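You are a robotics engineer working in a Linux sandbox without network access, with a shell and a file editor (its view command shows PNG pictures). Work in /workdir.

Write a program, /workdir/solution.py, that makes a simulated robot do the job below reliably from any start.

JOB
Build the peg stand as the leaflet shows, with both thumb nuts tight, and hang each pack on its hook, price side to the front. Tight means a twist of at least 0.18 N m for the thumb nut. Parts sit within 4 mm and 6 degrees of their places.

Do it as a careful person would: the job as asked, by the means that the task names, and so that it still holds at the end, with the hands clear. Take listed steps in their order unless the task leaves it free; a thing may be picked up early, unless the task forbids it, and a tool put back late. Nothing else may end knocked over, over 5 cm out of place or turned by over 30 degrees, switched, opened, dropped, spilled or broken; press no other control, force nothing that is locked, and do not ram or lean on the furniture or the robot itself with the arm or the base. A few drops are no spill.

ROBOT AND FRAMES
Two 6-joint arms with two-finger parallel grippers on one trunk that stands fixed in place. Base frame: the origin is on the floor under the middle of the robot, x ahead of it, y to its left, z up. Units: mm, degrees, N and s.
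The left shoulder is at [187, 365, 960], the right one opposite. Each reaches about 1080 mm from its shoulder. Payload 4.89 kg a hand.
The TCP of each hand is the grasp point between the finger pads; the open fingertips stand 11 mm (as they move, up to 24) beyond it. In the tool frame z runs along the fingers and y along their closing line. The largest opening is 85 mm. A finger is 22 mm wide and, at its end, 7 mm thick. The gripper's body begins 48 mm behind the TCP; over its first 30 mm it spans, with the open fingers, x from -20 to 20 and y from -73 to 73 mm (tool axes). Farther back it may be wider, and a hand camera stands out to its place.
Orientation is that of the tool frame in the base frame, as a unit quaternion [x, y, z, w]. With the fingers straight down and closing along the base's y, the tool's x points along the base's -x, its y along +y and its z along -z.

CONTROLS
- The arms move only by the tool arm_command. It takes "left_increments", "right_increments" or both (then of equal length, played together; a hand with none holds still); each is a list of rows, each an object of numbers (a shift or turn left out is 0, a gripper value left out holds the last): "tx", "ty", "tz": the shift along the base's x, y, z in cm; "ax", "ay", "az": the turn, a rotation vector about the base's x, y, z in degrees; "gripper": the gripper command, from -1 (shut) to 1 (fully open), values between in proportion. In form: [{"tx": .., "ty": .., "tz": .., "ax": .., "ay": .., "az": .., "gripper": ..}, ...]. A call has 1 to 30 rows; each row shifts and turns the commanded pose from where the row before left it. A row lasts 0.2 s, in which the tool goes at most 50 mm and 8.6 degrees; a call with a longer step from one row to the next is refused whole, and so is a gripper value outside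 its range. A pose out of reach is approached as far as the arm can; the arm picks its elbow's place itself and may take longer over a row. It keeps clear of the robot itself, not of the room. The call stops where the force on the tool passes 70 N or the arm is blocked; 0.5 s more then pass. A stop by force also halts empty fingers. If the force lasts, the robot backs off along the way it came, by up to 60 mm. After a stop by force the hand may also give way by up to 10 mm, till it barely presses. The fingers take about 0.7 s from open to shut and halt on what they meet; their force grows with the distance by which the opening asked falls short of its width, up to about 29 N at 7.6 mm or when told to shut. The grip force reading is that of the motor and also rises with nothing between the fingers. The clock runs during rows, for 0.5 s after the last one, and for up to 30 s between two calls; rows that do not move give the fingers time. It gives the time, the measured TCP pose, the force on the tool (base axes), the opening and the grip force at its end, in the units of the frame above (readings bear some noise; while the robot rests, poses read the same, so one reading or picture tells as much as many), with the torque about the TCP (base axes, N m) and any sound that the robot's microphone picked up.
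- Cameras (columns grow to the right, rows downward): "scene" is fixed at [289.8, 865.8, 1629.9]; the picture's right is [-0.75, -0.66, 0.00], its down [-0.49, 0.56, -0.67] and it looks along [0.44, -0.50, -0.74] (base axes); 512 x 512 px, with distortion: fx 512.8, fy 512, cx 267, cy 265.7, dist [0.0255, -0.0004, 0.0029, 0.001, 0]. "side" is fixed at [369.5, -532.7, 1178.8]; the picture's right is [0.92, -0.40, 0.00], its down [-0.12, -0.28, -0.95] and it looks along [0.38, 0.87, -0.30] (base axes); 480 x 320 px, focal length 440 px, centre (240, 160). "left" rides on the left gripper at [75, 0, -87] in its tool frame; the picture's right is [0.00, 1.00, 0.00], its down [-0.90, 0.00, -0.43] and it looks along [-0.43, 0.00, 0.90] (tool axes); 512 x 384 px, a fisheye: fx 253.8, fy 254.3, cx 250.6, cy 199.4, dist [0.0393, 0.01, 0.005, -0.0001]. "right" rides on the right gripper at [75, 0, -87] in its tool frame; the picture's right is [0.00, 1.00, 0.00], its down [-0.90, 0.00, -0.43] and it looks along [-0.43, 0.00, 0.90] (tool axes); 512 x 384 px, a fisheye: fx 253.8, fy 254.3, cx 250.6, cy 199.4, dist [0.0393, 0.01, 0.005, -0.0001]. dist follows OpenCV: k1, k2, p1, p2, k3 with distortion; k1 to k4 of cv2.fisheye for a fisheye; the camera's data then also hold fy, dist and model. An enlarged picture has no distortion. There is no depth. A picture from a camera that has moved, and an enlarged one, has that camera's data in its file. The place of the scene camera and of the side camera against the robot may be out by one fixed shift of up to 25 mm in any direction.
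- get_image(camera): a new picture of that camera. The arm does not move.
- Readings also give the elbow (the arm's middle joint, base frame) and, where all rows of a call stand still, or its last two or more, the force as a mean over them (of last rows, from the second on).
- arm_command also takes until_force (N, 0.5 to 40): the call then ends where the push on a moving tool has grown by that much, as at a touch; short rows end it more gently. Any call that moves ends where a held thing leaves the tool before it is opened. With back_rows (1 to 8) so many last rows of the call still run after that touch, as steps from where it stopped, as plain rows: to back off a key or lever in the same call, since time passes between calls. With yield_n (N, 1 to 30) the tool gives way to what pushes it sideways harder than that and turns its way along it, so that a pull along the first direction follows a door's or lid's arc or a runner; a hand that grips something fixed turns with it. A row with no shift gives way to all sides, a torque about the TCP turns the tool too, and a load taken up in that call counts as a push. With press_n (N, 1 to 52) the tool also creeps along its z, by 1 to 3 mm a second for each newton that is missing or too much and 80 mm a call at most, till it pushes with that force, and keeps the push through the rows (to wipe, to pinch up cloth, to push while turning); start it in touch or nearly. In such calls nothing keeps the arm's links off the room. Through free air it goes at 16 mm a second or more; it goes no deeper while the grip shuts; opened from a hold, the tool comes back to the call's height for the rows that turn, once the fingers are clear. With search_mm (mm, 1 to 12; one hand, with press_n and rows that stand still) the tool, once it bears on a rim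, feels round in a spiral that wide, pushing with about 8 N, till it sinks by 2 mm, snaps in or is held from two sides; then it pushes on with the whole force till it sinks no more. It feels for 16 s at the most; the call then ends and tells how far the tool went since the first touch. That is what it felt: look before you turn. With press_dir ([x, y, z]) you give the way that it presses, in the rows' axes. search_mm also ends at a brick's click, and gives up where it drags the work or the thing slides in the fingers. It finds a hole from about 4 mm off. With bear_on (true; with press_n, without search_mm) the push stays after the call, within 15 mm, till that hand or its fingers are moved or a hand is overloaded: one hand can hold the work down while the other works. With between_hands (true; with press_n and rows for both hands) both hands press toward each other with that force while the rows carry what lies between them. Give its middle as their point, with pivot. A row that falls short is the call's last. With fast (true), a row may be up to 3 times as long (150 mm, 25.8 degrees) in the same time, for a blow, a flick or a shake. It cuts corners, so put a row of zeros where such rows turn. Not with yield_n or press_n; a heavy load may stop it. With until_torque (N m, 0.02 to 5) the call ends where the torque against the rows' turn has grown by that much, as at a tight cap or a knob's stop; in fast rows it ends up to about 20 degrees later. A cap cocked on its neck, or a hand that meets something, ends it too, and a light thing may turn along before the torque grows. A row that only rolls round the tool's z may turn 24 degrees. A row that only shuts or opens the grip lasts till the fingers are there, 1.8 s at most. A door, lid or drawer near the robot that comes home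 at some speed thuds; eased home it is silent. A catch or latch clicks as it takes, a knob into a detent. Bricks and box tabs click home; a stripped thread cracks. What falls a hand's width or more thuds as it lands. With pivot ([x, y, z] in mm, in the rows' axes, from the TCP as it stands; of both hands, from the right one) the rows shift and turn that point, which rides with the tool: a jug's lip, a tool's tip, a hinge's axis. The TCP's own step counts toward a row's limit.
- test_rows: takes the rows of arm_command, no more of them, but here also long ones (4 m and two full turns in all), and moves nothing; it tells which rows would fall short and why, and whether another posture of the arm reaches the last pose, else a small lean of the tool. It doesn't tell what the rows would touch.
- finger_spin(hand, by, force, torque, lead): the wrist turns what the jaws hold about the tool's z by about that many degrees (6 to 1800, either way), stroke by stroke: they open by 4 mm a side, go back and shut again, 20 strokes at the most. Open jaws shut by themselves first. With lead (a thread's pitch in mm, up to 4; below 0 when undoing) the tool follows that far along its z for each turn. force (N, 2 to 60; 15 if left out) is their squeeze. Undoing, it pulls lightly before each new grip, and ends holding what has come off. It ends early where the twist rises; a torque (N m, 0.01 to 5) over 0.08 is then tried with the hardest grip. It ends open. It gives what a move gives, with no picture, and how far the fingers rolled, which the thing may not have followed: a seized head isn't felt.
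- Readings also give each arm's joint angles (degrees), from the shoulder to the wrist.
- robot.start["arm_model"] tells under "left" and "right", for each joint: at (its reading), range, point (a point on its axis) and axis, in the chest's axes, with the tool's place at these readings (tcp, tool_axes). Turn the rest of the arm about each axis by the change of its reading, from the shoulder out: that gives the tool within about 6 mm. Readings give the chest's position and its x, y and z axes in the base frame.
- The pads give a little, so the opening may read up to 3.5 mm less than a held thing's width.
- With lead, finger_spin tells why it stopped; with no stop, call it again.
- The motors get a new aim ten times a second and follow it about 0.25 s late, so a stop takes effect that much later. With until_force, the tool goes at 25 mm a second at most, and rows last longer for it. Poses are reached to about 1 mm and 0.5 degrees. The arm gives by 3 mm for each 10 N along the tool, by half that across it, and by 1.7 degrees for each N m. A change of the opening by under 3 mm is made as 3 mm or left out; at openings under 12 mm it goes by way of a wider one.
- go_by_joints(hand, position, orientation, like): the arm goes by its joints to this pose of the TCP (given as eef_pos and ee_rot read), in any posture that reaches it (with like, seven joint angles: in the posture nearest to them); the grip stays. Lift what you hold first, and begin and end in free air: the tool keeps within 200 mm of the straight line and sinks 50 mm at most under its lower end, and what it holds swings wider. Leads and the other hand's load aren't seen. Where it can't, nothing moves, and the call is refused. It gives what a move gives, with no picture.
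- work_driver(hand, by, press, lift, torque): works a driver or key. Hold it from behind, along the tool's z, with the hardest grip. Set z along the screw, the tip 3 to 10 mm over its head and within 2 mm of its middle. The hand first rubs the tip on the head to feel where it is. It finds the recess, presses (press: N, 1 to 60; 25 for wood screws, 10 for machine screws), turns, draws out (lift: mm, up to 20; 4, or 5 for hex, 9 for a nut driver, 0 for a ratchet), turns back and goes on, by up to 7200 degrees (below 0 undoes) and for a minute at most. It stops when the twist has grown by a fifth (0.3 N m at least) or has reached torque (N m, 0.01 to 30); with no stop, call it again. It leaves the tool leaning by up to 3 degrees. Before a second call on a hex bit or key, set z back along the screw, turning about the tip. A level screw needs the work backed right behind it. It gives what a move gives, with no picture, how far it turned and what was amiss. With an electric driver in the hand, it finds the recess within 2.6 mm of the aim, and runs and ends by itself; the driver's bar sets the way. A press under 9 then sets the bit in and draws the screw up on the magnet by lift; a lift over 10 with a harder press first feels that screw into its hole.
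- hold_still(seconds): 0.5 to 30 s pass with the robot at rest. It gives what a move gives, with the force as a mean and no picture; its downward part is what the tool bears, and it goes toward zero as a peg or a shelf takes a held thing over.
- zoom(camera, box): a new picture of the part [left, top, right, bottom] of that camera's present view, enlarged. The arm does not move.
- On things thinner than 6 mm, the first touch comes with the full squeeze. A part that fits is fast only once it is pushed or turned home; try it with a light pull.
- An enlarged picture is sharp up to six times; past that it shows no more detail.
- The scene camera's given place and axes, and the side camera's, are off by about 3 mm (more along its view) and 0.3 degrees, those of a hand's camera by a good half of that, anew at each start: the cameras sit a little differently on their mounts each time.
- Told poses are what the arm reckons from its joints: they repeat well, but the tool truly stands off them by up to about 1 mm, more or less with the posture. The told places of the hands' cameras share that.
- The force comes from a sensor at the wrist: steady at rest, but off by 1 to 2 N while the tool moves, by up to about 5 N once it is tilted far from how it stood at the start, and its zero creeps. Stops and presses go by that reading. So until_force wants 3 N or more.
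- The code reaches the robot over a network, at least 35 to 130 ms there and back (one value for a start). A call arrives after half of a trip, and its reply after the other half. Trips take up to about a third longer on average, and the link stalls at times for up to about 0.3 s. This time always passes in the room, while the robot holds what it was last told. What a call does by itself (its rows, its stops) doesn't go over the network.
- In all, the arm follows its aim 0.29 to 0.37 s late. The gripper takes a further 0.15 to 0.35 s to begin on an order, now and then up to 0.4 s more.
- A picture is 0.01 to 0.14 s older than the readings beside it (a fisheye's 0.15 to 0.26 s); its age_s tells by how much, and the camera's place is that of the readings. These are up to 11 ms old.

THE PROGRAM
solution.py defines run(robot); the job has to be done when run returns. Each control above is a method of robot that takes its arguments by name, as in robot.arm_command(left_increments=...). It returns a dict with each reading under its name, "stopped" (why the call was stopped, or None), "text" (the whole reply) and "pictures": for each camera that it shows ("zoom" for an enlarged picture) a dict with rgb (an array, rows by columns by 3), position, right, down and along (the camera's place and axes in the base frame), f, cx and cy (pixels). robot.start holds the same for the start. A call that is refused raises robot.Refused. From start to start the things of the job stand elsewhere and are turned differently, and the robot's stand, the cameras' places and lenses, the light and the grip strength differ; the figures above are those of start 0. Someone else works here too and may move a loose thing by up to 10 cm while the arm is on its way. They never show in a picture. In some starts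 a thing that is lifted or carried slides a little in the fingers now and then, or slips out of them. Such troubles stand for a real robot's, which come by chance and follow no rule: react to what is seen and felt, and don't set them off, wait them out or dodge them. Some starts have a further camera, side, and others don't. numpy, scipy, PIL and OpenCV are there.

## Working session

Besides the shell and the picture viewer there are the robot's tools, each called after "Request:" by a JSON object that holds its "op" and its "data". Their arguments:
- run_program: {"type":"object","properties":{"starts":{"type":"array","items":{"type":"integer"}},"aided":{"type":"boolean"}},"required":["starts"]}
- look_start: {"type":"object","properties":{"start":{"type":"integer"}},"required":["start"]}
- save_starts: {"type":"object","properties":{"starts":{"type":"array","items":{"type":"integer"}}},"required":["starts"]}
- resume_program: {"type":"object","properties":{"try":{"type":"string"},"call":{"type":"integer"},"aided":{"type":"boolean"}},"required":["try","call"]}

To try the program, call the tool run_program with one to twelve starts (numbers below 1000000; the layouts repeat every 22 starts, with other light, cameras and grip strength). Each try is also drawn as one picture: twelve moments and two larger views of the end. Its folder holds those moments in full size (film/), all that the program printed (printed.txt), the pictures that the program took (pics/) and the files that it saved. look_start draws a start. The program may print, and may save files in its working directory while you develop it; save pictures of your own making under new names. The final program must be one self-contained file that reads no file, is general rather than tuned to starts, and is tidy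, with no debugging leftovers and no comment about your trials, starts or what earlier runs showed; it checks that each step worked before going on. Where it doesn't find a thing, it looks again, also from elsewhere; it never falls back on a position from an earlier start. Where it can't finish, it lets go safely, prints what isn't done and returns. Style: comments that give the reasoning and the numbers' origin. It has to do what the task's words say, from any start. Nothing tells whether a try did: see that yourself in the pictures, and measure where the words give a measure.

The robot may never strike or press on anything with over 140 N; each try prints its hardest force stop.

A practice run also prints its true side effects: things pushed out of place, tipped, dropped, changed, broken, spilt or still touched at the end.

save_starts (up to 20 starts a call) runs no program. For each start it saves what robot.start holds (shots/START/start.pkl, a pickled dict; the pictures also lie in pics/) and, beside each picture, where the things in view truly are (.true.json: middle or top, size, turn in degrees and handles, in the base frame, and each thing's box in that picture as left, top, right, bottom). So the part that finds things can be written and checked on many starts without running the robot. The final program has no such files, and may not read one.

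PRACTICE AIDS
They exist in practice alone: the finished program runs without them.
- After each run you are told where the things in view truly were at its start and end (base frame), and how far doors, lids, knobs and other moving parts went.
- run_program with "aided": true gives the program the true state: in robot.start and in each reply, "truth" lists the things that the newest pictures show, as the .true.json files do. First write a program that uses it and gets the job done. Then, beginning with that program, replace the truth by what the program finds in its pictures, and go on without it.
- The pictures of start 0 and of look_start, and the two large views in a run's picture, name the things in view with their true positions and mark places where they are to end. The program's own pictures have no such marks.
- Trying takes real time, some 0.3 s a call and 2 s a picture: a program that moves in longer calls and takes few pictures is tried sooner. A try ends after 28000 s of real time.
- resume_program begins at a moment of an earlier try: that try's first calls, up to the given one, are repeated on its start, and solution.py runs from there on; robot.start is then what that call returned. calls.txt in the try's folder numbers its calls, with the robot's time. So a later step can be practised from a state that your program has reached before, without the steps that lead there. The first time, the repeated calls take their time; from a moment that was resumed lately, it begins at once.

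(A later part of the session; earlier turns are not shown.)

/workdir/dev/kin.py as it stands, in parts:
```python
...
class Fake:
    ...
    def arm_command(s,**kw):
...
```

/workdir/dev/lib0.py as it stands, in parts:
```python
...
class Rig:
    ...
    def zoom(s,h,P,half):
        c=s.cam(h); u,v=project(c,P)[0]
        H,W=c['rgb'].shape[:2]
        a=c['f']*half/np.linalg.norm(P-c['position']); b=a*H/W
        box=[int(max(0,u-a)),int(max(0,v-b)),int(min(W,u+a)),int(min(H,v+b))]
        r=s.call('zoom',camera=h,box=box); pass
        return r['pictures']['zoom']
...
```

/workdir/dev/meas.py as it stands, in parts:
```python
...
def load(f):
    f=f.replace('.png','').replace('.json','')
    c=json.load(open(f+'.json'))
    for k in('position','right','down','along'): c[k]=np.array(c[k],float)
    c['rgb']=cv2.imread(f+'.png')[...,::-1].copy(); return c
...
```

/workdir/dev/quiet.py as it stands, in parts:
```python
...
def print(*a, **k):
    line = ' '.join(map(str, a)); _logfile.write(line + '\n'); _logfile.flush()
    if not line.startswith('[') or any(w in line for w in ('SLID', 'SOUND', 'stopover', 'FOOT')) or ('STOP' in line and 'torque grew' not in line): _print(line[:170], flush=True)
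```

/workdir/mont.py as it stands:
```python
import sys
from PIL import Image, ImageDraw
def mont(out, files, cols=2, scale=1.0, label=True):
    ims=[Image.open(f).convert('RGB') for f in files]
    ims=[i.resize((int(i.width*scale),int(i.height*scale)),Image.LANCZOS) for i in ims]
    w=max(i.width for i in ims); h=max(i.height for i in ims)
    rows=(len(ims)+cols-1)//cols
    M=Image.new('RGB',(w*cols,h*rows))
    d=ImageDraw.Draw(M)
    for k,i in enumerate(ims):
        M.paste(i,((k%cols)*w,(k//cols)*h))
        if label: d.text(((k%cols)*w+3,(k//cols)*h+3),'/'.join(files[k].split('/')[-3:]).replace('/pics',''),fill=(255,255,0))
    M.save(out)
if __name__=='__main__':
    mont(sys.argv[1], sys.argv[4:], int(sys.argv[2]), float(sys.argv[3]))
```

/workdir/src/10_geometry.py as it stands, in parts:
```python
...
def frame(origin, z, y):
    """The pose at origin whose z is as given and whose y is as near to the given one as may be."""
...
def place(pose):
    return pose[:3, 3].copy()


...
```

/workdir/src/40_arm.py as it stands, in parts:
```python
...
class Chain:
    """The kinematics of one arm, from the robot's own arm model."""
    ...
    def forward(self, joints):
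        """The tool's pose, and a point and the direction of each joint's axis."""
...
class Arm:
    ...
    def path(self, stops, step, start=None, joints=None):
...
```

```bash
cd /workdir && grep -v "settle\|  more\|helper\|stock [ogb]" runs/020_start3/log.txt | cut -c1-230 | sed -n '158,260p'; sed -n '184,195p' runs/020_start3/calls.txt | cut -c1-300
```

```text
[810 1720s] peck [0. 0.] True 1.65 [ 0.6 -0.6  0.9]
[817 1735s] check middle hook True [-0.2 -0.2  1.1 -0.2 -0.6  0.2] [826.3 368.1 943.6] m0.62 s0.70 t1/2 err[-0.7 -0.9  0.6]
[817 1735s] checkpoint
[821 1745s] examined hook [844.4 -35.5 743.4] m0.12 s0.14 t163/2 err[  17.4 -404.5 -199.6]
[833 1780s] stock hook STRAY [862.1 744.2 780.8] m0.54 s0.56 t1/1 err[ 1.1 -0.8 -0.2]; [868.2 189.4 749.9] m0.37 s0.52 t119/2 err[  41.2 -179.6 -193.1]; [892.  284.7 755.4] m0.29 s0.34 t90/2 err[  65.   -84.3 -187.6]; [871.1  -2.6
[837 1819s] examined hook [861.7 744.4 781.5] m0.47 s0.49 t0/1 err[ 0.7 -0.6  0.5]
[837 1819s] plan  1 44.85 0 [859.4 293.1 950.6]r[ 0.   0.  -0.6]
[839 1842s] hover 0.37 [861.6 744.4 781.6] m0.00 s0.44 t1/1 err[ 0.6 -0.6  0.6]
[842 1849s] gripped 2.30 [890.4 744.5 818.2]r[-127.1  126.9   -0.9]
[848 1861s] in hand  [ 0.1 -1.3 -0.5] 0.55 [ 2.6  2.7 -4.4] 0.54 [ 825.1  292.9 1004.7] m0.00 s0.55 t0/0 err[-0.9 -0.1  4.7]
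[851 1864s] in hand  [ 0.2 -0.  -0.1] 0.50 [ 1.2  3.8 -2. ] 0.46 [825.9 292.5 978.9] m0.00 s0.50 t0/1 err[-0.1 -0.5  4.9]
[853 1870s] peck [0. 0.] True 6.03 [-0.1 -0.4  1.6]
[855 1875s] peck [1. 0.] True 6.13 [ 0.3 -1.   1. ]
[857 1880s] peck [0.5 0.9] True 5.93 [ 0.2 -1.   2. ]
[859 1886s] peck [-0.5  0.9] True 5.63 [ 0.7 -0.6  1.4]
[861 1891s] peck [-1.  0.] True 5.73 [ 0.3 -0.7  1.4]
[863 1896s] peck [-0.5 -0.9] True 5.83 [0.4 0.2 1.5]
[865 1901s] peck [ 0.5 -0.9] True 9.43 [0.2 0.2 0.7]
[867 1907s] peck [2. 0.] True 5.93 [-0.7 -0.7  0.9]
[869 1912s] peck [1.  1.7] True 6.03 [ 0.7 -0.9  0.7]
[871 1917s] peck [-1.   1.7] True 5.85 [ 0.5 -0.5  1.2]
[873 1923s] peck [-2.  0.] True 5.73 [ 2.2 -0.9  1.4]
[875 1928s] peck [-1.  -1.7] True 9.83 [ 0.5 -0.7  1.3]
[877 1933s] peck [ 1.  -1.7] True 8.52 [-0.1  2.  -1.3]
right hook: the right hook does not go home
[878 1934s] recover [855.9 292.7 986.1]r[ 127.  -127.     0.7] 2.30 True [([827, 293, 947], -90.0, 0), ([827, 369, 943], -91.0, 2), ([828, 444, 943], -91.0, 2)]
[885 1946s] in hand  [-0.3 -0.  -0.2] 0.54 [ 0.   4.8 -0.3] 0.58 [ 826.   293.4 1003.8] m0.00 s0.54 t0/0 err[0.  0.4 4.8]
[888 1949s] in hand  [ 0.   0.1 -0. ] 0.50 [ 0.4  4.7 -0.2] 0.53 [825.5 292.7 978.8] m0.00 s0.50 t0/1 err[-0.5 -0.3  4.8]
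[890 1955s] peck [0. 0.] True 5.82 [ 0.3 -0.9  2. ]
[892 1960s] peck [1. 0.] True 6.27 [-0.4 -1.1  0.8]
[894 1966s] peck [0.5 0.9] True 5.77 [ 0.6 -1.   1.2]
[896 1971s] peck [-0.5  0.9] True 6.09 [ 0.4 -1.   1.3]
[898 1977s] peck [-1.  0.] True 5.89 [-0.1 -1.3  1.5]
[900 1982s] peck [-0.5 -0.9] True 8.10 [ 0.5  0.5 -0.7]
[902 1987s] peck [ 0.5 -0.9] True 8.17 [ 0.2 -0.4 -0.5]
[904 1993s] peck [2. 0.] True 6.06 [-1.1 -0.9  0.9]
[906 1998s] peck [1.  1.7] True 5.87 [ 0.6 -0.9  0.6]
[908 2003s] peck [-1.   1.7] True 5.89 [ 0.8 -1.   2.2]
[910 2009s] peck [-2.  0.] True 5.69 [ 1.3 -0.3  2. ]
[912 2014s] peck [-1.  -1.7] True 9.79 [ 0.4 -1.5  1.2]
[914 2019s] peck [ 1.  -1.7] True 9.99 [-0.9 -0.4  0.7]
right hook: the right hook does not go home
[915 2020s] recover [855.9 291.6 987.4]r[ 127.4 -126.7    1.3] 2.30 True [([827, 292, 949], -90.0, 1), ([827, 369, 943], -91.0, 2), ([828, 444, 943], -91.0, 2)]
[921 2040s] checkpoint
[925 2048s] check rail True [  0.7  -0.2   1.2  -1.    0.3 179.4] [859.9 369.  943.4] m0.56 s0.68 t1/0 err[-0.1  0.   1.4]
[937 2064s] stock hook STRAY [886.3 293.7 758.9] m0.33 s0.40 t17/2 err[  59.3  -75.3 -184.1]; [881.2 455.2 764.8] m0.33 s0.44 t19/2 err[  54.2   11.2 -178.2]; [861.3 188.1 754.1] m0.32 s0.45 t106/2 err[  34.3 -180.9 -188.9]; [841.
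[941 2105s] examined hook [877.7 291.8 759.4] m0.14 s0.22 t17/2 err[  50.7  -77.2 -183.6]
[947 2141s] examined hook [877. 526. 779.] m0.30 s0.40 t2/2 err[  50.   82. -164.]
[951 2172s] examined hook [815.4 221.1 762.7] m0.29 s0.34 t6/2 err[ -11.6 -147.9 -180.3]
[955 2197s] examined hook [829.7 221.9 761.8] m0.12 s0.17 t6/2 err[   2.7 -147.1 -181.2]
right hook: no hook is to be seen
[956 2217s] recover [791.5 240.9 882.5]r[ 24.7 138.4  -8.7] 16.80 False [([861, 745, 781], -90.0, 1), ([827, 369, 943], -90.0, 2), ([827, 444, 943], -90.0, 2)]
[956 2217s] checkpoint
[960 2224s] check rail True [  1.   -1.2   0.8  -1.1   0.2 179.4] [860.3 368.  942.9] m0.56 s0.68 t1/0 err[ 0.3 -1.   0.9]
[964 2234s] examined hook [842.9 510.2 762.7] m0.06 s0.27 t6/2 err[  15.9   66.2 -180.3]
[976 2270s] stock hook STRAY [589.5  92.6 775.7] m0.41 s0.42 t0/2 err[-237.5 -276.4 -167.3]; [834.8 515.2 767.2] m0.34 s0.47 t7/2 err[   7.8   71.2 -175.8]; [882.7 456.5 768. ] m0.34 s0.39 t0/2 err[  55.7   12.5 -175. ]; [948.6 77
[980 2306s] examined hook [616.6 122.2 780.4] m0.28 s0.40 t0/2 err[-210.4 -246.8 -162.6]
[984 2331s] examined hook [831.8 517.6 763.5] m0.15 s0.22 t7/2 err[   4.8   73.6 -179.5]
[988 2363s] examined hook [876.1 524.9 776.4] m0.42 s0.55 t6/2 err[  49.1   80.9 -166.6]
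[992 2394s] examined hook [881.3 509.8 771.7] m0.16 s0.18 t6/2 err[  54.3   65.8 -171.3]
[996 2420s] examined hook [947.2 774.3 740.5] m0.15 s0.16 t92/1 err[ 86.2  29.3 -40.5]
right hook: no hook is to be seen
[997 2437s] recover [930.6 795.4 867. ]r[ 53.1 146.7 -11.7] 16.80 False [([861, 745, 781], -90.0, 1), ([827, 369, 943], -90.0, 2), ([827, 444, 943], -90.0, 2)]
[997 2437s] checkpoint
[1001 2445s] check rail True [  0.7  -1.3   0.6  -1.1   0.3 179.4] [860.  367.9 942.8] m0.55 s0.67 t1/0 err[-0.  -1.1  0.8]
[1005 2453s] examined hook [837.6 -43.5 752.4] m0.12 s0.15 t162/2 err[  10.6 -412.5 -190.6]
[1017 2489s] stock hook STRAY [995.6 213.5 782.2] m0.43 s0.43 t90/2 err[ 168.6 -155.5 -160.8]; [834.6 221.1 768.3] m0.32 s0.41 t7/2 err[   7.6 -147.9 -174.7]; [880.8 278.7 767.4] m0.29 s0.40 t5/2 err[  53.8  -90.3 -175.6]; [ 692. 
[1021 2528s] examined hook [1008.7  212.1  770.2] m0.29 s0.29 t115/2 err[ 181.7 -156.9 -172.8]
[1025 2559s] examined hook [828.5 221.6 761.5] m0.14 s0.20 t7/2 err[   1.5 -147.4 -181.5]
[1029 2589s] examined hook [881.3 273.1 774.1] m0.20 s0.24 t5/2 err[  54.3  -95.9 -168.9]
[1033 2617s] examined hook [ 698.5 -106.   757. ] m0.10 s0.13 t90/2 err[-128.5 -475.  -186. ]
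right hook: no hook is to be seen
[1034 2639s] recover [673.7 -91.7 885.9]r[ 53.2 146.5 -11.5] 16.80 False [([861, 745, 781], -90.0, 1), ([827, 369, 943], -90.0, 2), ([827, 444, 943], -90.0, 2)]
[1034 2639s] checkpoint
[1038 2647s] check rail True [  1.1  -1.3   0.7  -1.1   0.2 179.4] [860.3 368.  942.8] m0.55 s0.67 t1/0 err[ 0.3 -1.   0.8]
[1042 2656s] examined hook [860.2  -1.  780.7] m0.21 s0.31 t90/2 err[  33.2 -370.  -162.3]
[1054 2688s] stock hook STRAY [571.7 650.7 768.2] m0.42 s0.61 t90/1 err[-289.3  -94.3  -12.8]; [842.1 221.4 769.6] m0.28 s0.32 t6/2 err[  15.1 -147.6 -173.4]; [882.4 460.9 767.7] m0.26 s0.39 t7/2 err[  55.4   16.9 -175.3]; [860.6 
[1058 2726s] examined hook [566.9 646.3 774.7] m0.15 s0.15 t90/1 err[-294.1  -98.7   -6.3]
[1062 2752s] examined hook [847.5 222.5 771.7] m0.11 s0.15 t6/2 err[  20.5 -146.5 -171.3]
[1067 2789s] examined hook [870.7 394.  778.3] m0.27 s0.29 t0/2 err[  43.7   25.  -164.7]
[1071 2821s] examined hook [891.7 -69.9 765.1] m0.25 s0.27 t4/2 err[  64.7 -438.9 -177.9]
right hook: no hook is to be seen
[1072 2843s] recover [838.  -66.6 926.4]r[ 27.2 152.7  -5.9] 16.80 False [([861, 745, 781], -90.0, 1), ([827, 369, 943], -90.0, 2), ([827, 444, 943], -90.0, 2)]
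[1072 2843s] checkpoint
[1076 2851s] check left hook True [-0.3 -0.1  0.9 -0.3 -0.8  0. ] [827.3 443.1 943.3] m0.64 s0.73 t1/2 err[ 0.3 -0.9  0.3]
[1080 2861s] examined orange pack [854.7  67.1 805.3] m0.68 s0.70 t1/0 err[-0.3 -0.9  0.3]
[1080 2861s] plan  88 165.17 0 [827.3 443.  929.2]r[ 0.   0.  -0.6]
[1082 2865s] hover 0.65 [854.4  67.3 806.1] m0.00 s0.67 t1/0 err[-0.6 -0.7  1.1]
[1085 2872s] gripped 39.90 [827.4  67.3 812.1]r[ -0.  129.1  -0.2]
[1091 2884s] in hand SLID [ 0.1  0.3 -0.3] 0.55 [ 0.6 -0.8  1. ] 0.69 [758.3 443.9 893.7] m0.00 s0.69 t1/1 err[-1.7 -1.1  0.7]
[1094 2887s] in hand  [ 0.  -0.2 -0.1] 0.73 [ 0.1 -0.2 -0.1] 0.73 [771.8 443.8 894.7] m0.00 s0.73 t0/0 err[-1.2 -0.2  0.7]
[1098 2895s] in hand  [-0.1 -0.1 -0. ] 0.70 [-0.1 -0.1 -0. ] 0.70 [826.1 444.  888.4] m0.00 s0.70 t0/0 err[-1.9 -1.   1.4]
[1106 2911s] check orange pack True [ 0.4  1.3  1.  -1.3 -0.1 -0.2] [827.8 443.4 886.2] m0.57 s0.68 t1/1 err[-0.2 -0.6  0.2]
[1106 2911s] checkpoint
[1110 2920s] check middle hook True [-0.1 -0.4  0.6 -0.4 -0.8 -0. ] [826.7 367.8 942.9] m0.63 s0.73 t1/2 err[ 0.7 -1.2 -0.1]
[1114 2928s] examined green pack [854.6 -19.8 805.4] m0.63 s0.66 t1/0 err[-0.4 -0.8  0.4]
[1114 2928s] plan  3 65.00 0 [826.7 367.7 928.8]r[ 0.   0.  -0.6]
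[1116 2934s] hover 0.92 [854.7 -19.8 804.9] m0.00 s0.73 t0/0 err[-0.3 -0.8 -0.1]
[1119 2940s] gripped 2.00 [854.5   4.5 870.6]r[ 121.9 -122.2   11.1]
[1125 2952s] in hand  [ 0.2  2.8 -2.4] 0.71 [ 1.1  2.6 -3.5] 0.70 [758.8 369.4 891.1] m0.00 s0.71 t2/3 err[-0.2 -0.6 -0.9]
[1128 2955s] in hand SLID [ 0.4 -0.2 -0.1] 0.67 [ 0.8 -0.2 -0.3] 0.73 [771.5 367.  894.9] m0.00 s0.73 t0/0 err[-0.5 -1.  -0.1]
[1132 2963s] in hand SLID [-0.2 -0.2  0.2] 0.64 [ 0.2 -0.2 -0. ] 0.70 [826.  368.3 888.5] m0.00 s0.70 t0/0 err[-0.  -1.7 -0.5]
[1140 2980s] check green pack True [ 0.1  1.2  1.  -0.7  0.   0.7] [826.9 368.4 885.8] m0.59 s0.64 t1/1 err[-0.1 -0.6 -0.2]
184 413.8 s arm_command
185 415.1 s arm_command
186 417.2 s arm_command
187 421.7 s arm_command
188 428.6 s arm_command
189 433.2 s arm_command
190 434.5 s arm_command
191 436.8 s arm_command
192 442.7 s arm_command
193 442.8 s zoom
194 446.4 s arm_command
195 446.5 s zoom
```

```bash
cd /workdir && for s in 22 3 1 5 6; do echo "== $s"; grep "more\|stroke" runs/020_start$s/log.txt | awk '{ if ($3=="more") printf "%s:%s ", int($4), $5; else if ($5>-160 || prev=="more") printf "| stroke(%s) \n", $4; prev=$3 }'; done | cut -c1-900; ls runs/020_start3 | grep -v "^o[0-9]\|^state"; cat runs/020_start3/*.txt | grep -i -m5 "twist\|went"
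```

```text
== 22
-33:0.08 -45:0.13 -57:0.21 -65:0.20 -74:0.24 -81:0.20 -90:0.14 -102:0.17 -114:0.15 -126:0.26 -130:0.19 -140:0.15 -152:0.22 -160:0.22 | stroke(29.60) 
157:0.26 153:0.24 147:0.21 139:0.27 135:0.24 129:0.19 118:0.17 107:0.23 100:0.19 90:0.24 84:0.19 74:0.15 62:0.21 54:0.21 45:0.26 41:0.23 34:0.18 23:0.22 16:0.27 13:0.26 8:0.19 -1:0.32 | stroke(29.60) 
-30:0.15 -42:0.16 -54:0.23 -60:0.23 -67:0.15 -79:0.13 -91:0.20 -100:0.25 -105:0.23 -112:0.18 -123:0.13 -135:0.19 -145:0.21 -153:0.21 -162:0.12 | stroke(30.00) 
153:0.16 141:0.17 129:0.15 117:0.24 111:0.20 101:0.11 90:0.22 82:0.18 71:0.25 66:0.19 56:0.10 45:0.19 34:0.19 25:0.25 20:0.18 9:0.06 -4:0.26 -8:0.19 -18:0.28 -21:0.25 -26:0.21 -34:0.16 -46:0.19 -56:0.19 -66:0.27 -70:0.25 -75:0.19 -85:0.12 -97:0.27 -100:0.25 -105:0.22 -112:0.31 | stroke(29.60) 
== 3
-33:0.12 -45:0.24 -50:0.23 -57:0.21 -65:0.25 -70:0.21 -78:0.18 -89:0.17 -100:0.25 -105:0.21 -114:0.24 -120:0.22 -128:0.16 -140:0.21 -148:0.24 -153:0.20 -162:0.24 | stroke(29.70) 
159:0.23 153:0.27 150:0.24 144:0.22 136:0.13 124:0.25 119:0.25 114:0.22 107:0.27 104:0.28 | stroke(29.70) 
-33:0.16 -45:0.20 -54:0.22 -62:0.23 -68:0.17 -80:0.18 -92:0.23 -99:0.20 -108:0.21 -116:0.17 -129:0.19 -138:0.23 -145:0.22 -152:0.24 -158:0.22 -166:0.15 | stroke(30.00) 
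153:0.16 141:0.14 129:0.23 122:0.20 113:0.24 107:0.23 101:0.15 89:0.22 81:0.25 76:0.19 66:0.22 59:0.16 47:0.17 35:0.24 29:0.17 18:0.16 5:0.14 -5:0.19 -16:0.20 -25:0.24 -31:0.22 -39:0.12 -51:0.26 -55:0.27 -59:0.27 -63:0.22 -70:0.26 -74:0.24 -80:0.20 -89:0.16 -101:0.27 -104:0.25 -109:0.22 -117:0.24 -122:0.22 -131:0.18 -142:0.20 -151:0.27 -154:0.19 -164:0.23 | stroke(29.70) 
158:0.17 146:0.20 137:0.15 125:0.24 119:0.28 116:0.25 111:0.27 108:0.27 105:0.27 101:0.25 97:0.21 88:0.13 76:0.30 | stroke(29.70) 
== 1
-29:0.14 -41:0.23 -48:0.29 | stroke(29.60) 
-34:0.09 -46:0.22 -54:0.16 -66:0.19 -76:0.10 -88:0.20 -97:0.18 -108:0.17 -120:0.14 -132:0.19 -141:0.23 -148:0.21 -157:0.19 -167:0.11 | stroke(30.00) 
153:0.19 143:0.10 131:0.26 126:0.23 120:0.18 109:0.21 100:0.14 88:0.18 78:0.21 69:0.24 64:0.21 55:0.14 43:0.18 33:0.24 27:0.15 15:0.15 3:0.10 -8:0.20 -17:0.23 -24:0.27 -28:0.24 -34:0.18 -45:0.08 -57:0.19 -67:0.26 -71:0.31 | stroke(29.60) 
== 5
-33:0.15 -45:0.19 -56:0.17 -67:0.36 | stroke(29.70) 
-32:0.03 -46:0.15 -58:0.25 -63:0.31 | stroke(29.70) 
== 6
-33:0.12 -45:0.18 -56:0.33 | stroke(29.60) 
-33:0.14 -45:0.24 -50:0.29 | stroke(29.60) 
calls.txt
film
film.png
log.txt
pics
printed.txt
solution.py
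```

```bash
cd /workdir && grep -n "stroke\|STOP\|checkpoint" runs/020_start22/log.txt | cut -c1-120 | sed -n 1,22p; ls runs/020_start22/state*; cat dev/exp.py
```

```text
11:[45 102s] checkpoint
23:[73 152s] checkpoint
35:[100 204s] checkpoint
43:[112 228s] checkpoint
75:[152 356s] checkpoint
87:[188 426s] stroke 30.00 -164.70 [859.3 499.  989.4] [ 0.  -0.4 -0.6]
88:[192 435s] stroke 29.60 -165.20 [859.2 499.1 988.3] [ 0.5 -0.6  2.5]
89:[196 445s] stroke 29.60 -164.80 [859.2 499.1 986.4] [ 0.3 -0.6 -0.4]
90:[200 455s] stroke 30.00 -165.00 [859.5 499.  984.8] [-0.1 -0.7 -0.6]
91:[204 467s] stroke 29.20 -164.90 [859.2 499.1 983.7] [ 0.3 -0.1 -0.6]
92:[208 478s] stroke 29.60 -165.20 [859.3 499.  982.3] [ 0.3 -0.7 -0.2]
93:[212 486s] STOP stopped in row 10 (left hand): the torque grew by the amount asked; the commanded pose is now the mea
108:[254 529s] stroke 29.60 -160.60 [859.6 498.6 982.2] [ 0.6 -1.6 -0.4]
131:[323 601s] stroke 29.60 -1.10 [859.  499.4 981.7] [ 1.6 -2.3 -0.6]
134:[329 612s] checkpoint
150:[373 696s] stroke 29.60 -165.20 [858.4 238.9 990.4] [ 0.5 -0.6 -0.2]
151:[377 707s] stroke 30.00 -164.70 [858.3 238.5 988.7] [ 0.8  2.1 -0.8]
152:[381 717s] stroke 29.20 -165.20 [858.1 238.5 987.4] [ 1.   0.3 -1.2]
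153:[385 729s] stroke 29.60 -165.00 [858.8 238.5 985.6] [ 0.4 -0.7 -0.9]
154:[389 739s] stroke 30.00 -165.40 [858.6 238.7 984.9] [0.3 0.1 1.9]
155:[393 750s] stroke 29.20 -164.80 [858.4 238.2 982.9] [ 0.2  2.1 -1. ]
156:[397 758s] STOP stopped in row 10 (left hand): the torque grew by the amount asked; the commanded pose is now the me
runs/020_start22/state0045.pkl
runs/020_start22/state0073.pkl
runs/020_start22/state0100.pkl
runs/020_start22/state0112.pkl
runs/020_start22/state0152.pkl
runs/020_start22/state0329.pkl
runs/020_start22/state0548.pkl
runs/020_start22/state0579.pkl
runs/020_start22/state0606.pkl
runs/020_start22/state0644.pkl
runs/020_start22/state0657.pkl
runs/020_start22/state0658.pkl
runs/020_start22/state0659.pkl
runs/020_start22/state0660.pkl
runs/020_start22/state0661.pkl
runs/020_start22/state0662.pkl
runs/020_start22/state0663.pkl
runs/020_start22/state0664.pkl
runs/020_start22/state0665.pkl
runs/020_start22/state0666.pkl
runs/020_start22/state0667.pkl
runs/020_start22/state0668.pkl
runs/020_start22/state0669.pkl
runs/020_start22/state0670.pkl
runs/020_start22/state0671.pkl
runs/020_start22/state0672.pkl
runs/020_start22/state0673.pkl
def run(robot):
    import json
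    link=Link(robot); L,R=Arm(link,'left'),Arm(link,'right'); L.other,R.other=R,L
    A=np.array
    R.move(shift(480,-330,1110)@DOWN)
    L.move(shift(0,0,1110-L.pose[2,3])@L.pose, shift(775,370,1110)@DOWN)
    foot=spot_foot(L.look_wide()); print(place(foot.pose).round(1),foot.support)
    json.dump(link.readings['truth'],open('truth.json','w'))
    for dx,dy in ((-85,0),(-85,260),(-230,260),(-230,0),(-230,-260),(-85,-260)):
        L.move(foot.pose@shift(dx,dy,360)@turn(Y,-15*(dx<-100))@DOWN); L.look(foot.at(-65,dy,0),215)
    L.move(foot.pose@shift(0,0,300)@turn(Y,-40)@DOWN); L.look(foot.at(230,0,90),280)
    lf=[t for t in link.readings['truth'] if 'leaf' in t['name'] or 'sheet' in t['name']]; print([t['name'] for t in link.readings['truth']] if not lf else (lf[0]['centre'],lf[0]['yaw']))
    if lf:
        c=A(lf[0]['centre']); L.look(apply(shift(c)@turn(Z,lf[0]['yaw']+90),(-55,-20,-65)),90)
```

```bash
cd /workdir && cp solution.py /tmp/solution_020.py && cat > solution.py <<'E'
import numpy as np
def run(robot):
    def yaw():
        r = robot.zoom(camera='left', box=[200,200,300,300]); 
        t=[t for t in r['truth'] if 'nut' in t['name'] and t['centre'][2]>900]
        return (t[0]['yaw'], t[0]['centre']) if t else None
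    def tq(n=1):
        return [round(robot.hold_still(seconds=1.0)['left_torque'][2],3) for _ in range(n)]
    def j(r): return r['left_joint angles'][-1]
    r=robot.hold_still(seconds=1.0); print(r['text'][:900]); print(r['left_grasp_force'], j(r))
    t=robot.zoom(camera='left', box=[200,200,300,300])['truth']; print([x for x in t if 'nut' in x['name']])
    print('noise', tq(5), yaw())
    for k in range(8):
        r=robot.arm_command(left_increments=[{'az':-8.0},{},{},{}])
        print(j(r), r['left_torque'][2], r['left_grasp_force'], tq(2), yaw())
    r=robot.arm_command(left_increments=[{'gripper':-0.1}]); print('open', tq(4), yaw())
    r=robot.finger_spin(hand='left', by=90, force=60, torque=0.4, lead=1.25); print(r['text'][:700]); print(yaw())
E
```

```text
(no output)
```

Request:
{"op": "resume_program", "data": {"try": "020_start22", "call": 212, "aided": true}}

```text
start 22: the program ran to its end; ended at 561 s after 48 calls; force stops 0; side effects: none; picture: runs/021_start22/film.png
truly, at the start (base frame, mm): stand post middle [710.0, 700.0, 854.0], turned -90.0 degrees; stand post middle [710.0, 610.0, 854.0], turned -90.0 degrees; notched rail middle [704.0, 438.0, 761.0], turned 93.0 degrees; display hook middle [861.0, 745.0, 781.0], turned -90.0 degrees; tea infuser pack middle [855.0, 68.0, 805.0], turned -90.0 degrees; display hook middle [861.0, 670.0, 781.0], turned -90.0 degrees; bottle stopper pack middle [855.0, -19.0, 805.0], turned -90.0 degrees; display hook middle [861.0, 595.0, 781.0], turned -90.0 degrees; oil pourer pack middle [855.0, 155.0, 805.0], turned -90.0 degrees; thumb nut middle [715.0, 130.0, 758.0], turned -90.0 degrees; thumb nut middle [715.0, 45.0, 758.0], turned -90.0 degrees; tea towel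 middle [773.0, -147.0, 780.0], its own corners [[745.0, -114.0, 745.0], [868.0, -192.0, 745.0], [837.0, -108.0, 745.0], [672.0, -121.0, 745.0]], 17% lying open; blue towel tub middle [790.0, -165.0, 767.0], turned -90.0 degrees; brown work board middle [795.0, 370.0, 764.0], turned -90.0 degrees; stand foot middle [823.0, 370.0, 769.0], turned -90.0 degrees
truly, at the end (base frame, mm): stand post middle [860.0, 239.0, 860.0], turned -90.0 degrees; stand post middle [860.0, 499.0, 860.0], turned -92.0 degrees; notched rail middle [860.0, 369.0, 942.0], turned -90.0 degrees; display hook middle [861.0, 745.0, 781.0], turned -90.0 degrees; tea infuser pack middle [855.0, 68.0, 805.0], turned -90.0 degrees; display hook middle [861.0, 670.0, 781.0], turned -90.0 degrees; bottle stopper pack middle [855.0, -19.0, 805.0], turned -90.0 degrees; display hook middle [861.0, 595.0, 781.0], turned -90.0 degrees; oil pourer pack middle [855.0, 155.0, 805.0], turned -90.0 degrees; thumb nut middle [860.0, 499.0, 964.0], turned -119.0 degrees; thumb nut middle [715.0, 45.0, 758.0], turned -90.0 degrees; stand foot middle [822.0, 369.0, 769.0], turned -90.0 degrees; brown work board middle [795.0, 370.0, 764.0], turned -90.0 degrees; peg stand leaflet middle [1092.0, 426.0, 873.0], turned -92.0 degrees
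clock: 488.0
left_eef_pos: [859.2, 499.4, 981.5]
left_ee_rot: [0.061, 0.998, 0.0, -0.002]
left_wrist_force: [-0.4, 0.1, -0.6]
left_mean force: [-0.4, 0.41, -0.61]
left_torque: [0.09, -0.02, -0.03]
left_width: 29.2
left_grasp_force: 27.8
left_joint angles: [-15.2, 45.4, 0.0, 49.7, 94.9, 90.1, -22.2]
left_elbow: [354.0, 493.1, 1259.0]
right_eef_pos: [486.8, -365.2, 1109.0]
right_ee_rot: [0.001, 1.0, 0.002, -0.003]
right_wrist_force: [-0.2, 0.4, -0.8]
right_mean force: [-0.1, 0.22, -0.85]
right_torque: [-0.07, -0.02, 0.01]
right_width: 85.1
right_grasp_force: 0.0
right_joint angles: [-10.9, -11.0, 0.0, 104.7, 93.4, 89.8, -10.8]
right_elbow: [-18.1, -398.0, 1377.1]
chest position: [0.0, 0.2, 960.1]
chest axes: [[1.0, 0.0, 0.0], [0.0, 1.0, 0.0], [0.0, 0.0, 1.0]]
27.8 -22.2
[{'name': 'thumb nut', 'centre': [860.0, 499.0, 964.0], 'size': [30.0, 30.0, 18.0], 'yaw': -84.0, 'tilt': 0, 'foot_top_z': [955.0, 973.0]}, {'name': 'thumb nut', 'centre': [715.0, 45.0, 758.0], 'size': [30.0, 30.0, 18.0], 'yaw': -90.0, 'tilt': 0, 'foot_top_z': [749.0, 767.0]}]
noise [-0.04, -0.03, -0.03, -0.03, -0.03] (-84.0, [860.0, 499.0, 964.0])
-29.8 0.06 27.1 [0.07, 0.05] (-91.0, [860.0, 500.0, 964.0])
-38.0 0.09 27.6 [0.06, 0.08] (-99.0, [860.0, 500.0, 964.0])
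-45.8 0.14 27.7 [0.09, 0.08] (-106.0, [860.0, 499.0, 964.0])
-53.7 0.16 28.4 [0.09, 0.09] (-111.0, [860.0, 500.0, 964.0])
-61.5 0.27 28.0 [0.16, 0.13] (-116.0, [860.0, 500.0, 964.0])
-69.3 0.2 28.1 [0.14, 0.12] (-116.0, [860.0, 500.0, 964.0])
-77.7 0.3 28.1 [0.16, 0.14] (-117.0, [860.0, 500.0, 964.0])
-85.3 0.21 27.9 [0.15, 0.14] (-118.0, [859.0, 500.0, 964.0])
open [0.0, -0.02, -0.01, -0.01] (-117.0, [860.0, 499.0, 964.0])
clock: 560.9
left_eef_pos: [860.4, 498.9, 980.3]
left_ee_rot: [0.804, 0.594, 0.002, -0.002]
left_wrist_force: [0.2, -0.5, -0.5]
left_mean force: [0.15, -0.5, -0.8]
left_torque: [0.07, 0.02, 0.02]
left_width: 45.1
left_grasp_force: 0.1
left_joint angles: [-15.1, 45.4, 0.0, 50.0, 95.5, 90.3, -122.3]
left_elbow: [353.8, 492.0, 1259.0]
right_eef_pos: [486.8, -365.2, 1109.0]
right_ee_rot: [0.001, 1.0, 0.002, -0.003]
right_wrist_force: [0.0, 0.2, -0.7]
right_mean force: [-0.2, 0.13, -0.89]
right_torque: [-0.04, 0.0, 0.0]
right_width: 85.1
right_grasp_force: 0.1
right_joint angles: [-10.9, -11.0, 0.0, 104.7, 93.4, 89.8, -10.8]
right_elbow: [-18.1, -398.0, 1377.1]
chest position: [0.0, 0.2, 960.1]
c
(-119.0, [860.0, 499.0, 964.0])
```

```bash
cd /workdir && cat > solution.py <<'E'
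import numpy as np
def run(robot):
    def yaw():
        r = robot.zoom(camera='left', box=[200,200,300,300]); 
        t=[t for t in r['truth'] if 'nut' in t['name'] and t['centre'][2]>900]
        return t[0]['yaw'] if t else None
    def j(r): return r['left_joint angles'][-1]
    r=robot.arm_command(left_increments=[{'gripper':-0.1}])
    for tq in (0.1, 0.15, 0.2, 0.25, 0.3, 0.5):
        r=robot.finger_spin(hand='left', by=120, force=30, torque=tq, lead=1.25)
        print(tq, 'yaw', yaw(), r['clock'], j(r), r['stopped'], '|', r['text'].split('chest axes')[1][60:500].replace('\n',' '))
    print([k for k in r if k not in ('text',)])
E
```

```text
(no output)
```

Request:
{"op": "resume_program", "data": {"try": "020_start22", "call": 212, "aided": true}}

```text
start 22: the program ran to its end; ended at 572 s after 13 calls; force stops 0; side effects: none; picture: runs/022_start22/film.png
truly, at the start (base frame, mm): stand post middle [710.0, 700.0, 854.0], turned -90.0 degrees; stand post middle [710.0, 610.0, 854.0], turned -90.0 degrees; notched rail middle [704.0, 438.0, 761.0], turned 93.0 degrees; display hook middle [861.0, 745.0, 781.0], turned -90.0 degrees; tea infuser pack middle [855.0, 68.0, 805.0], turned -90.0 degrees; display hook middle [861.0, 670.0, 781.0], turned -90.0 degrees; bottle stopper pack middle [855.0, -19.0, 805.0], turned -90.0 degrees; display hook middle [861.0, 595.0, 781.0], turned -90.0 degrees; oil pourer pack middle [855.0, 155.0, 805.0], turned -90.0 degrees; thumb nut middle [715.0, 130.0, 758.0], turned -90.0 degrees; thumb nut middle [715.0, 45.0, 758.0], turned -90.0 degrees; tea towel middle [773.0, -147.0, 780.0], its own corners [[745.0, -114.0, 745.0], [868.0, -192.0, 745.0], [837.0, -108.0, 745.0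], [672.0, -121.0, 745.0]], 17% lying open; blue towel tub middle [790.0, -165.0, 767.0], turned -90.0 degrees; brown work board middle [795.0, 370.0, 764.0], turned -90.0 degrees; stand foot middle [823.0, 370.0, 769.0], turned -90.0 degrees
truly, at the end (base frame, mm): stand post middle [860.0, 240.0, 860.0], turned -90.0 degrees; stand post middle [860.0, 500.0, 860.0], turned -92.0 degrees; notched rail middle [860.0, 370.0, 942.0], turned -90.0 degrees; display hook middle [861.0, 745.0, 781.0], turned -90.0 degrees; tea infuser pack middle [855.0, 68.0, 805.0], turned -90.0 degrees; display hook middle [861.0, 670.0, 781.0], turned -90.0 degrees; bottle stopper pack middle [855.0, -19.0, 805.0], turned -90.0 degrees; display hook middle [861.0, 595.0, 781.0], turned -90.0 degrees; oil pourer pack middle [855.0, 155.0, 805.0], turned -90.0 degrees; thumb nut middle [860.0, 500.0, 964.0], turned -118.0 degrees; thumb nut middle [715.0, 45.0, 758.0], turned -90.0 degrees; stand foot middle [822.0, 370.0, 769.0], turned -90.0 degrees; brown work board middle [795.0, 370.0, 764.0], turned -90.0 degrees; peg stand leaflet middle [1092.0, 426.0, 873.0], turned -92.0 degrees
0.1 yaw -95.0 500.6 -32.6 the twist at the wrist rose to the torque asked for | s rolled: 9.0 strokes: 2 stopped: the twist at the wrist rose to the torque asked for
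0.15 yaw -102.0 513.7 -40.9 the twist at the wrist rose to the torque asked for | s rolled: 1.0 strokes: 2 stopped: the twist at the wrist rose to the torque asked for
0.2 yaw -108.0 526.8 -48.3 the twist at the wrist rose to the torque asked for | s rolled: 1.0 strokes: 2 stopped: the twist at the wrist rose to the torque asked for
0.25 yaw -113.0 540.2 -55.3 the twist at the wrist rose to the torque asked for | s rolled: 1.0 strokes: 2 stopped: the twist at the wrist rose to the torque asked for
0.3 yaw -111.0 553.4 -63.0 the twist at the wrist rose to the torque asked for | s rolled: 1.0 strokes: 2 stopped: the twist at the wrist rose to the torque asked for
0.5 yaw -118.0 572.3 -62.5 None | s rolled: 120.0 strokes: 3
['stopped', 'clock', 'left_eef_pos', 'left_ee_rot', 'left_wrist_force', 'left_mean force', 'left_torque', 'left_width', 'left_grasp_force', 'left_joint angles', 'left_elbow', 'right_eef_pos', 'right_ee_rot', 'right_wrist_force', 'right_mean force', 'right_torque', 'right_width', 'right_grasp_force', 'right_joint angles', 'right_elbow', 'chest position', 'chest axes', 'fingers rolled', 'strokes', 'truth', 'pictures']
```

```bash
cd /workdir && cat > solution.py <<'E'
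import numpy as np
def run(robot):
    print(robot.start['stopped']); print(robot.start['text'][:1500])
    r=robot.arm_command(left_increments=[{'tz':-0.2}]*5, until_force=5); print(r['stopped'], r['left_eef_pos'], r['left_wrist_force'])
E
```

```text
(no output)
```

Request:
{"op": "resume_program", "data": {"try": "020_start3", "call": 184, "aided": true}}

```text
start 3: the program ran to its end; ended at 416 s after 1 calls; force stops 0; side effects: ps nut is still touched; picture: runs/023_start3/film.png
truly, at the start (base frame, mm): stand post middle [710.0, 700.0, 854.0], turned -90.0 degrees; stand post middle [710.0, 610.0, 854.0], turned -90.0 degrees; notched rail middle [671.0, 371.0, 761.0], turned -116.0 degrees; display hook middle [861.0, 745.0, 781.0], turned -90.0 degrees; tea infuser pack middle [855.0, 68.0, 805.0], turned -90.0 degrees; display hook middle [861.0, 670.0, 781.0], turned -90.0 degrees; bottle stopper pack middle [855.0, -19.0, 805.0], turned -90.0 degrees; display hook middle [861.0, 595.0, 781.0], turned -90.0 degrees; oil pourer pack middle [855.0, 155.0, 805.0], turned -90.0 degrees; thumb nut middle [715.0, 130.0, 758.0], turned -90.0 degrees; thumb nut middle [715.0, 45.0, 758.0], turned -90.0 degrees; tea towel middle [773.0, -147.0, 780.0], its own corners [[745.0, -114.0, 745.0], [868.0, -192.0, 745.0], [837.0, -108.0, 745.0], [672.0, -121.0, 745.0]], 17% lying open; brown work board middle [795.0, 370.0, 764.0], turned -90.0 degrees; stand foot middle [823.0, 370.0, 769.0], turned -90.0 degrees; blue towel tub middle [790.0, -165.0, 767.0], turned -90.0 degrees
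truly, at the end (base frame, mm): stand post middle [860.0, 240.0, 860.0], turned -90.0 degrees; stand post middle [860.0, 500.0, 860.0], turned -90.0 degrees; notched rail middle [860.0, 371.0, 942.0], turned -90.0 degrees; display hook middle [861.0, 745.0, 781.0], turned -90.0 degrees; tea infuser pack middle [855.0, 68.0, 805.0], turned -90.0 degrees; display hook middle [861.0, 670.0, 781.0], turned -90.0 degrees; bottle stopper pack middle [855.0, -19.0, 805.0], turned -90.0 degrees; display hook middle [861.0, 595.0, 781.0], turned -90.0 degrees; oil pourer pack middle [855.0, 155.0, 805.0], turned -90.0 degrees; thumb nut middle [861.0, 500.0, 978.0], turned 118.0 degrees; thumb nut middle [715.0, 45.0, 758.0], turned -90.0 degrees; stand foot middle [823.0, 370.0, 769.0], turned -90.0 degrees; brown work board middle [795.0, 370.0, 764.0], turned -90.0 degrees; peg stand leaflet middle [1101.0, 403.0, 873.0], turned -97.0 degrees
None
clock: 413.8
left_eef_pos: [859.9, 500.0, 998.1]
left_ee_rot: [0.003, 1.0, -0.001, -0.002]
left_wrist_force: [-0.4, -0.4, -0.3]
left_torque: [0.05, -0.06, 0.01]
left_width: 29.7
left_grasp_force: 22.6
left_joint angles: [-15.3, 45.3, 0.0, 47.4, 92.5, 90.0, -15.6]
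left_elbow: [352.9, 493.1, 1259.0]
right_eef_pos: [537.4, 263.2, 1152.6]
right_ee_rot: [-0.155, 0.874, 0.081, 0.453]
right_wrist_force: [0.2, 1.0, 0.8]
right_torque: [-0.04, 0.16, -0.01]
right_width: 85.1
right_grasp_force: 0.1
right_joint angles: [53.2, 31.9, 0.0, 73.6, 155.5, 116.4, 20.6]
right_elbow: [189.0, -235.9, 1321.0]
left joints allow a turn about the tool's z of: [0.0, -190.0]
chest position: [0.1, -0.2, 960.0]
chest axes: [[1.0, 0.0, 0.0], [0.0, 1.0, 0.0], [0.0, 0.0, 1.0]]
None [859.9, 500.0, 998.1] [-0.6, 0.0, -0.5]
```

```bash
cd /workdir && cat > solution.py <<'E'
import numpy as np
def run(robot):
    def tail(r): return r['text'][-700:]
    print(robot.test_rows(left_increments=[{'tz':-0.2}]*5)['text'][:900])
    print(robot.test_rows(left_increments=[{'tz':-0.2,'tx':0.5}]*5)['text'][:900])
    print(robot.test_rows(right_increments=[{'ty':0.5}]*5)['text'][:900])
    print(robot.test_rows(right_increments=[{'ty':-0.5}]*5)['text'][:900])
    r=robot.arm_command(left_increments=[{'tz':-0.2}]*2); print(r['stopped'], r['left_eef_pos'], r['left_wrist_force'], tail(r)[-330:])
    r=robot.arm_command(right_increments=[{'ty':-2.0}]*2); print(r['stopped'], r['right_eef_pos'], r['left_eef_pos'])
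    r=robot.arm_command(left_increments=[{'tz':-0.2}]*2); print(r['stopped'], r['left_eef_pos'], r['left_wrist_force'], tail(r)[-330:])
E
grep -h helper runs/020_start*/log.txt | awk '{print $4,$5,$6,$7}' | sed 's/\]r.*//' | tr -d '[' | awk '{printf "%d %d %d\n",$1/10,$2/10,$3/10}' | sort | uniq -c
```

```text
      6 53 26 115
     26 60 14 115
     10 60 15 115
      3 61 14 115
      4 61 15 115
      4 72 7 115
```

Request:
{"op": "resume_program", "data": {"try": "020_start3", "call": 184, "aided": true}}

```text
start 3: the program ran to its end; ended at 418 s after 7 calls; force stops 0; side effects: ps nut is still touched; picture: runs/024_start3/film.png
truly, at the start (base frame, mm): stand post middle [710.0, 700.0, 854.0], turned -90.0 degrees; stand post middle [710.0, 610.0, 854.0], turned -90.0 degrees; notched rail middle [671.0, 371.0, 761.0], turned -116.0 degrees; display hook middle [861.0, 745.0, 781.0], turned -90.0 degrees; tea infuser pack middle [855.0, 68.0, 805.0], turned -90.0 degrees; display hook middle [861.0, 670.0, 781.0], turned -90.0 degrees; bottle stopper pack middle [855.0, -19.0, 805.0], turned -90.0 degrees; display hook middle [861.0, 595.0, 781.0], turned -90.0 degrees; oil pourer pack middle [855.0, 155.0, 805.0], turned -90.0 degrees; thumb nut middle [715.0, 130.0, 758.0], turned -90.0 degrees; thumb nut middle [715.0, 45.0, 758.0], turned -90.0 degrees; tea towel middle [773.0, -147.0, 780.0], its own corners [[745.0, -114.0, 745.0], [868.0, -192.0, 745.0], [837.0, -108.0, 745.0], [672.0, -121.0, 745.0]], 17% lying open; brown work board middle [795.0, 370.0, 764.0], turned -90.0 degrees; stand foot middle [823.0, 370.0, 769.0], turned -90.0 degrees; blue towel tub middle [790.0, -165.0, 767.0], turned -90.0 degrees
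truly, at the end (base frame, mm): stand post middle [860.0, 240.0, 860.0], turned -90.0 degrees; stand post middle [860.0, 500.0, 860.0], turned -90.0 degrees; notched rail middle [860.0, 371.0, 942.0], turned -90.0 degrees; display hook middle [861.0, 745.0, 781.0], turned -90.0 degrees; tea infuser pack middle [855.0, 68.0, 805.0], turned -90.0 degrees; display hook middle [861.0, 670.0, 781.0], turned -90.0 degrees; bottle stopper pack middle [855.0, -19.0, 805.0], turned -90.0 degrees; display hook middle [861.0, 595.0, 781.0], turned -90.0 degrees; oil pourer pack middle [855.0, 155.0, 805.0], turned -90.0 degrees; thumb nut middle [861.0, 500.0, 974.0], turned 118.0 degrees; thumb nut middle [715.0, 45.0, 758.0], turned -90.0 degrees; stand foot middle [823.0, 370.0, 769.0], turned -90.0 degrees; brown work board middle [795.0, 370.0, 764.0], turned -90.0 degrees; peg stand leaflet middle [1101.0, 403.0, 873.0], turned -97.0 degrees
every row is in reach
left hand would fall short: row 1, 2, 3, 4, 5 (row 1: the arm would meet the other arm; short by 5.0 mm and 0.0 degrees; no clear posture reaches the last pose from here; it does with the tool turned by [0.0, -15.0, 0.0] degrees about the base axes)
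right hand would fall short: row 1, 2, 3, 4, 5 (row 1: the arm would meet the other arm; short by 5.0 mm and 0.0 degrees; no clear posture reaches the last pose from here; it does with the tool turned by [4.0, 24.0, 17.0] degrees about the base axes)
every row is in reach
None [859.9, 500.0, 998.1] [-0.5, -0.6, 0.0] torque: [-0.01, 0.15, 0.02]
right_width: 85.1
right_grasp_force: 0.1
right_joint angles: [53.2, 31.9, 0.0, 73.6, 155.5, 116.4, 20.6]
right_elbow: [189.0, -235.9, 1321.0]
left joints allow a turn about the tool's z of: [0.0, -190.0]
chest position: [0.1, -0.2, 960.0]
chest axes: [[1.0, 0.0, 0.0], [0.0, 1.0, 0.0], [0.0, 0.0, 1.0]]
None [537.7, 223.0, 1152.7] [860.0, 499.9, 998.2]
None [860.2, 499.7, 993.9] [-0.1, -0.2, 0.7] que: [-0.03, 0.16, -0.01]
right_width: 85.1
right_grasp_force: 0.0
right_joint angles: [51.0, 27.3, 0.0, 81.0, 158.9, 114.7, 19.1]
right_elbow: [177.0, -263.9, 1338.1]
left joints allow a turn about the tool's z of: [160.0, -190.0]
chest position: [0.1, -0.2, 960.0]
chest axes: [[1.0, 0.0, 0.0], [0.0, 1.0, 0.0], [0.0, 0.0, 1.0]]
```

```bash
cd /workdir && cat > /tmp/a.py <<'E'
exec(open('/workdir/dev/tools.py').read())
S=pickle.load(open('/workdir/shots/3/start.pkl','rb')) if os.path.exists('/workdir/shots/3/start.pkl') else None
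print(S.keys() if S else os.listdir('/workdir/shots'))
ch={s:Chain(S['arm_model'][s],frame(S['chest position'],S['chest axes'][2],np.array(S['chest axes'][1]))) for s in ('left','right')}
def sk(side,j):
    j=np.array(j)[ch[side].used]; p,pts,ax=ch[side].forward(j); return p,pts,ax
L=sk('left',[-15.3,45.3,0,47.4,92.5,90,-15.6]); R=sk('right',[53.2,31.9,0,73.6,155.5,116.4,20.6])
for n,a in (('L',L),('R',R)):
    print(n,place(a[0])); print(np.hstack([a[1],a[2]]))
def poly(a): 
    P=[*a[1],place(a[0])]; return [(i,np.linspace(P[i],P[i+1],20)) for i in range(6)]
for i,a in poly(L):
    print([int(np.linalg.norm(a[:,None]-b[None],axis=2).min()) for k,b in poly(R)])
E
python3 /tmp/a.py
```

```text
dict_keys(['stopped', 'text', 'clock', 'left_eef_pos', 'left_ee_rot', 'left_wrist_force', 'left_torque', 'left_width', 'left_grasp_force', 'left_joint angles', 'left_elbow', 'right_eef_pos', 'right_ee_rot', 'right_wrist_force', 'right_torque', 'right_width', 'right_grasp_force', 'right_joint angles', 'right_elbow', 'chest position', 'chest axes', 'pictures', 'arm_model'])
L [860.08 499.73 998.02]
[[  60.1   419.8   960.      0.      0.     -1.  ]
 [  96.53  286.69  960.     -0.26    0.96    0.  ]
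 [ 353.36  492.77 1258.91   -0.26    0.96    0.  ]
 [ 731.03  596.07 1240.47    0.26   -0.96   -0.  ]
 [ 764.46  473.63 1240.47    0.96    0.26   -0.  ]
 [ 860.59  499.89 1140.12    0.      0.      1.  ]]
R [ 537.74  262.38 1153.35]
[[  60.1  -420.2   960.      0.      0.      1.  ]
 [ -50.46 -337.53  960.     -0.8     0.6     0.  ]
 [ 189.03 -236.2  1320.85   -0.8     0.6     0.  ]
 [ 415.22   66.31 1216.06    0.8    -0.6    -0.  ]
 [ 313.62  142.35 1216.1    -0.39   -0.51   -0.77]
 [ 428.78  222.21 1235.07    0.77    0.28   -0.58]]
[641, 601, 464, 365, 365, 436]
[641, 601, 388, 283, 264, 264]
[970, 749, 433, 355, 281, 281]
[1172, 917, 537, 537, 419, 321]
[1172, 917, 537, 537, 419, 321]
[1219, 1012, 626, 626, 522, 401]
```

```bash
cd /workdir && ls runs/020_start*/o*survey.pkl && python3 mont.py /tmp/m.png 1 0.62 runs/020_start3/o0016_survey.jpg runs/020_start3/o0937_survey.jpg runs/020_start3/o0976_survey.jpg runs/020_start3/o1017_survey.jpg && cat dev/t15.py
```

```text
runs/020_start1/o0016_survey.pkl
runs/020_start1/o0450_survey.pkl
runs/020_start1/o0505_survey.pkl
runs/020_start22/o0016_survey.pkl
runs/020_start22/o0622_survey.pkl
runs/020_start3/o0016_survey.pkl
runs/020_start3/o0163_survey.pkl
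runs/020_start3/o0211_survey.pkl
runs/020_start3/o0729_survey.pkl
runs/020_start3/o0776_survey.pkl
runs/020_start3/o0833_survey.pkl
runs/020_start3/o0937_survey.pkl
runs/020_start3/o0976_survey.pkl
runs/020_start3/o1017_survey.pkl
runs/020_start3/o1054_survey.pkl
runs/020_start5/o0016_survey.pkl
runs/020_start6/o0016_survey.pkl
runs/020_start6/o0333_survey.pkl
runs/020_start6/o0380_survey.pkl
# survey-level take_stock on saved surveys: t15.py nominal|fallen starts
exec(open('/workdir/dev/tools.py').read())
import time
for s in sys.argv[2:]:
    w=Workplace.__new__(Workplace); w.seats=[]; w.strays=set(); w.loose={}
    if sys.argv[1]=='nominal':
        m,V,T=survey011(int(s)); V=V[:6]
        w.foot=Body(FOOT,shift(860,370,749),(3,3,3,.1,.1,1)); fit(V,[w.foot],[m],reach=6); setgrey(m,V)
    else:
        d=f'/workdir/runs/019_start{s}'; T=json.load(open(d+'/truth.json'))
        V,B,O,_=replay(sorted(glob.glob(d+'/o*_survey.pkl'))[1]); w.foot=B[0]; w.strays=set(SUPPLY)
    w.board=find_board(V,w.foot); t0=time.time(); w.follow_stand(V)
    print(s,'board',w.board.middle.round(),w.board.shape.solids[0].half,'foot',place(w.foot.pose),'%.0fs'%(time.time()-t0))
    t0=time.time()
    def log(*a):
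        global t0
        k=[k for k in SUPPLY if k.name==a[1]][0]; TT=[t for t in T if 'centre' in t and kind_of(t) is k]
        print('   ',k.name,a[2],'%.0fs'%(time.time()-t0),len(TT),*['| '+verdict(b,TT) for b in w.loose[k][:5] if TT],flush=True); t0=time.time()
    w.take_stock(V)
```

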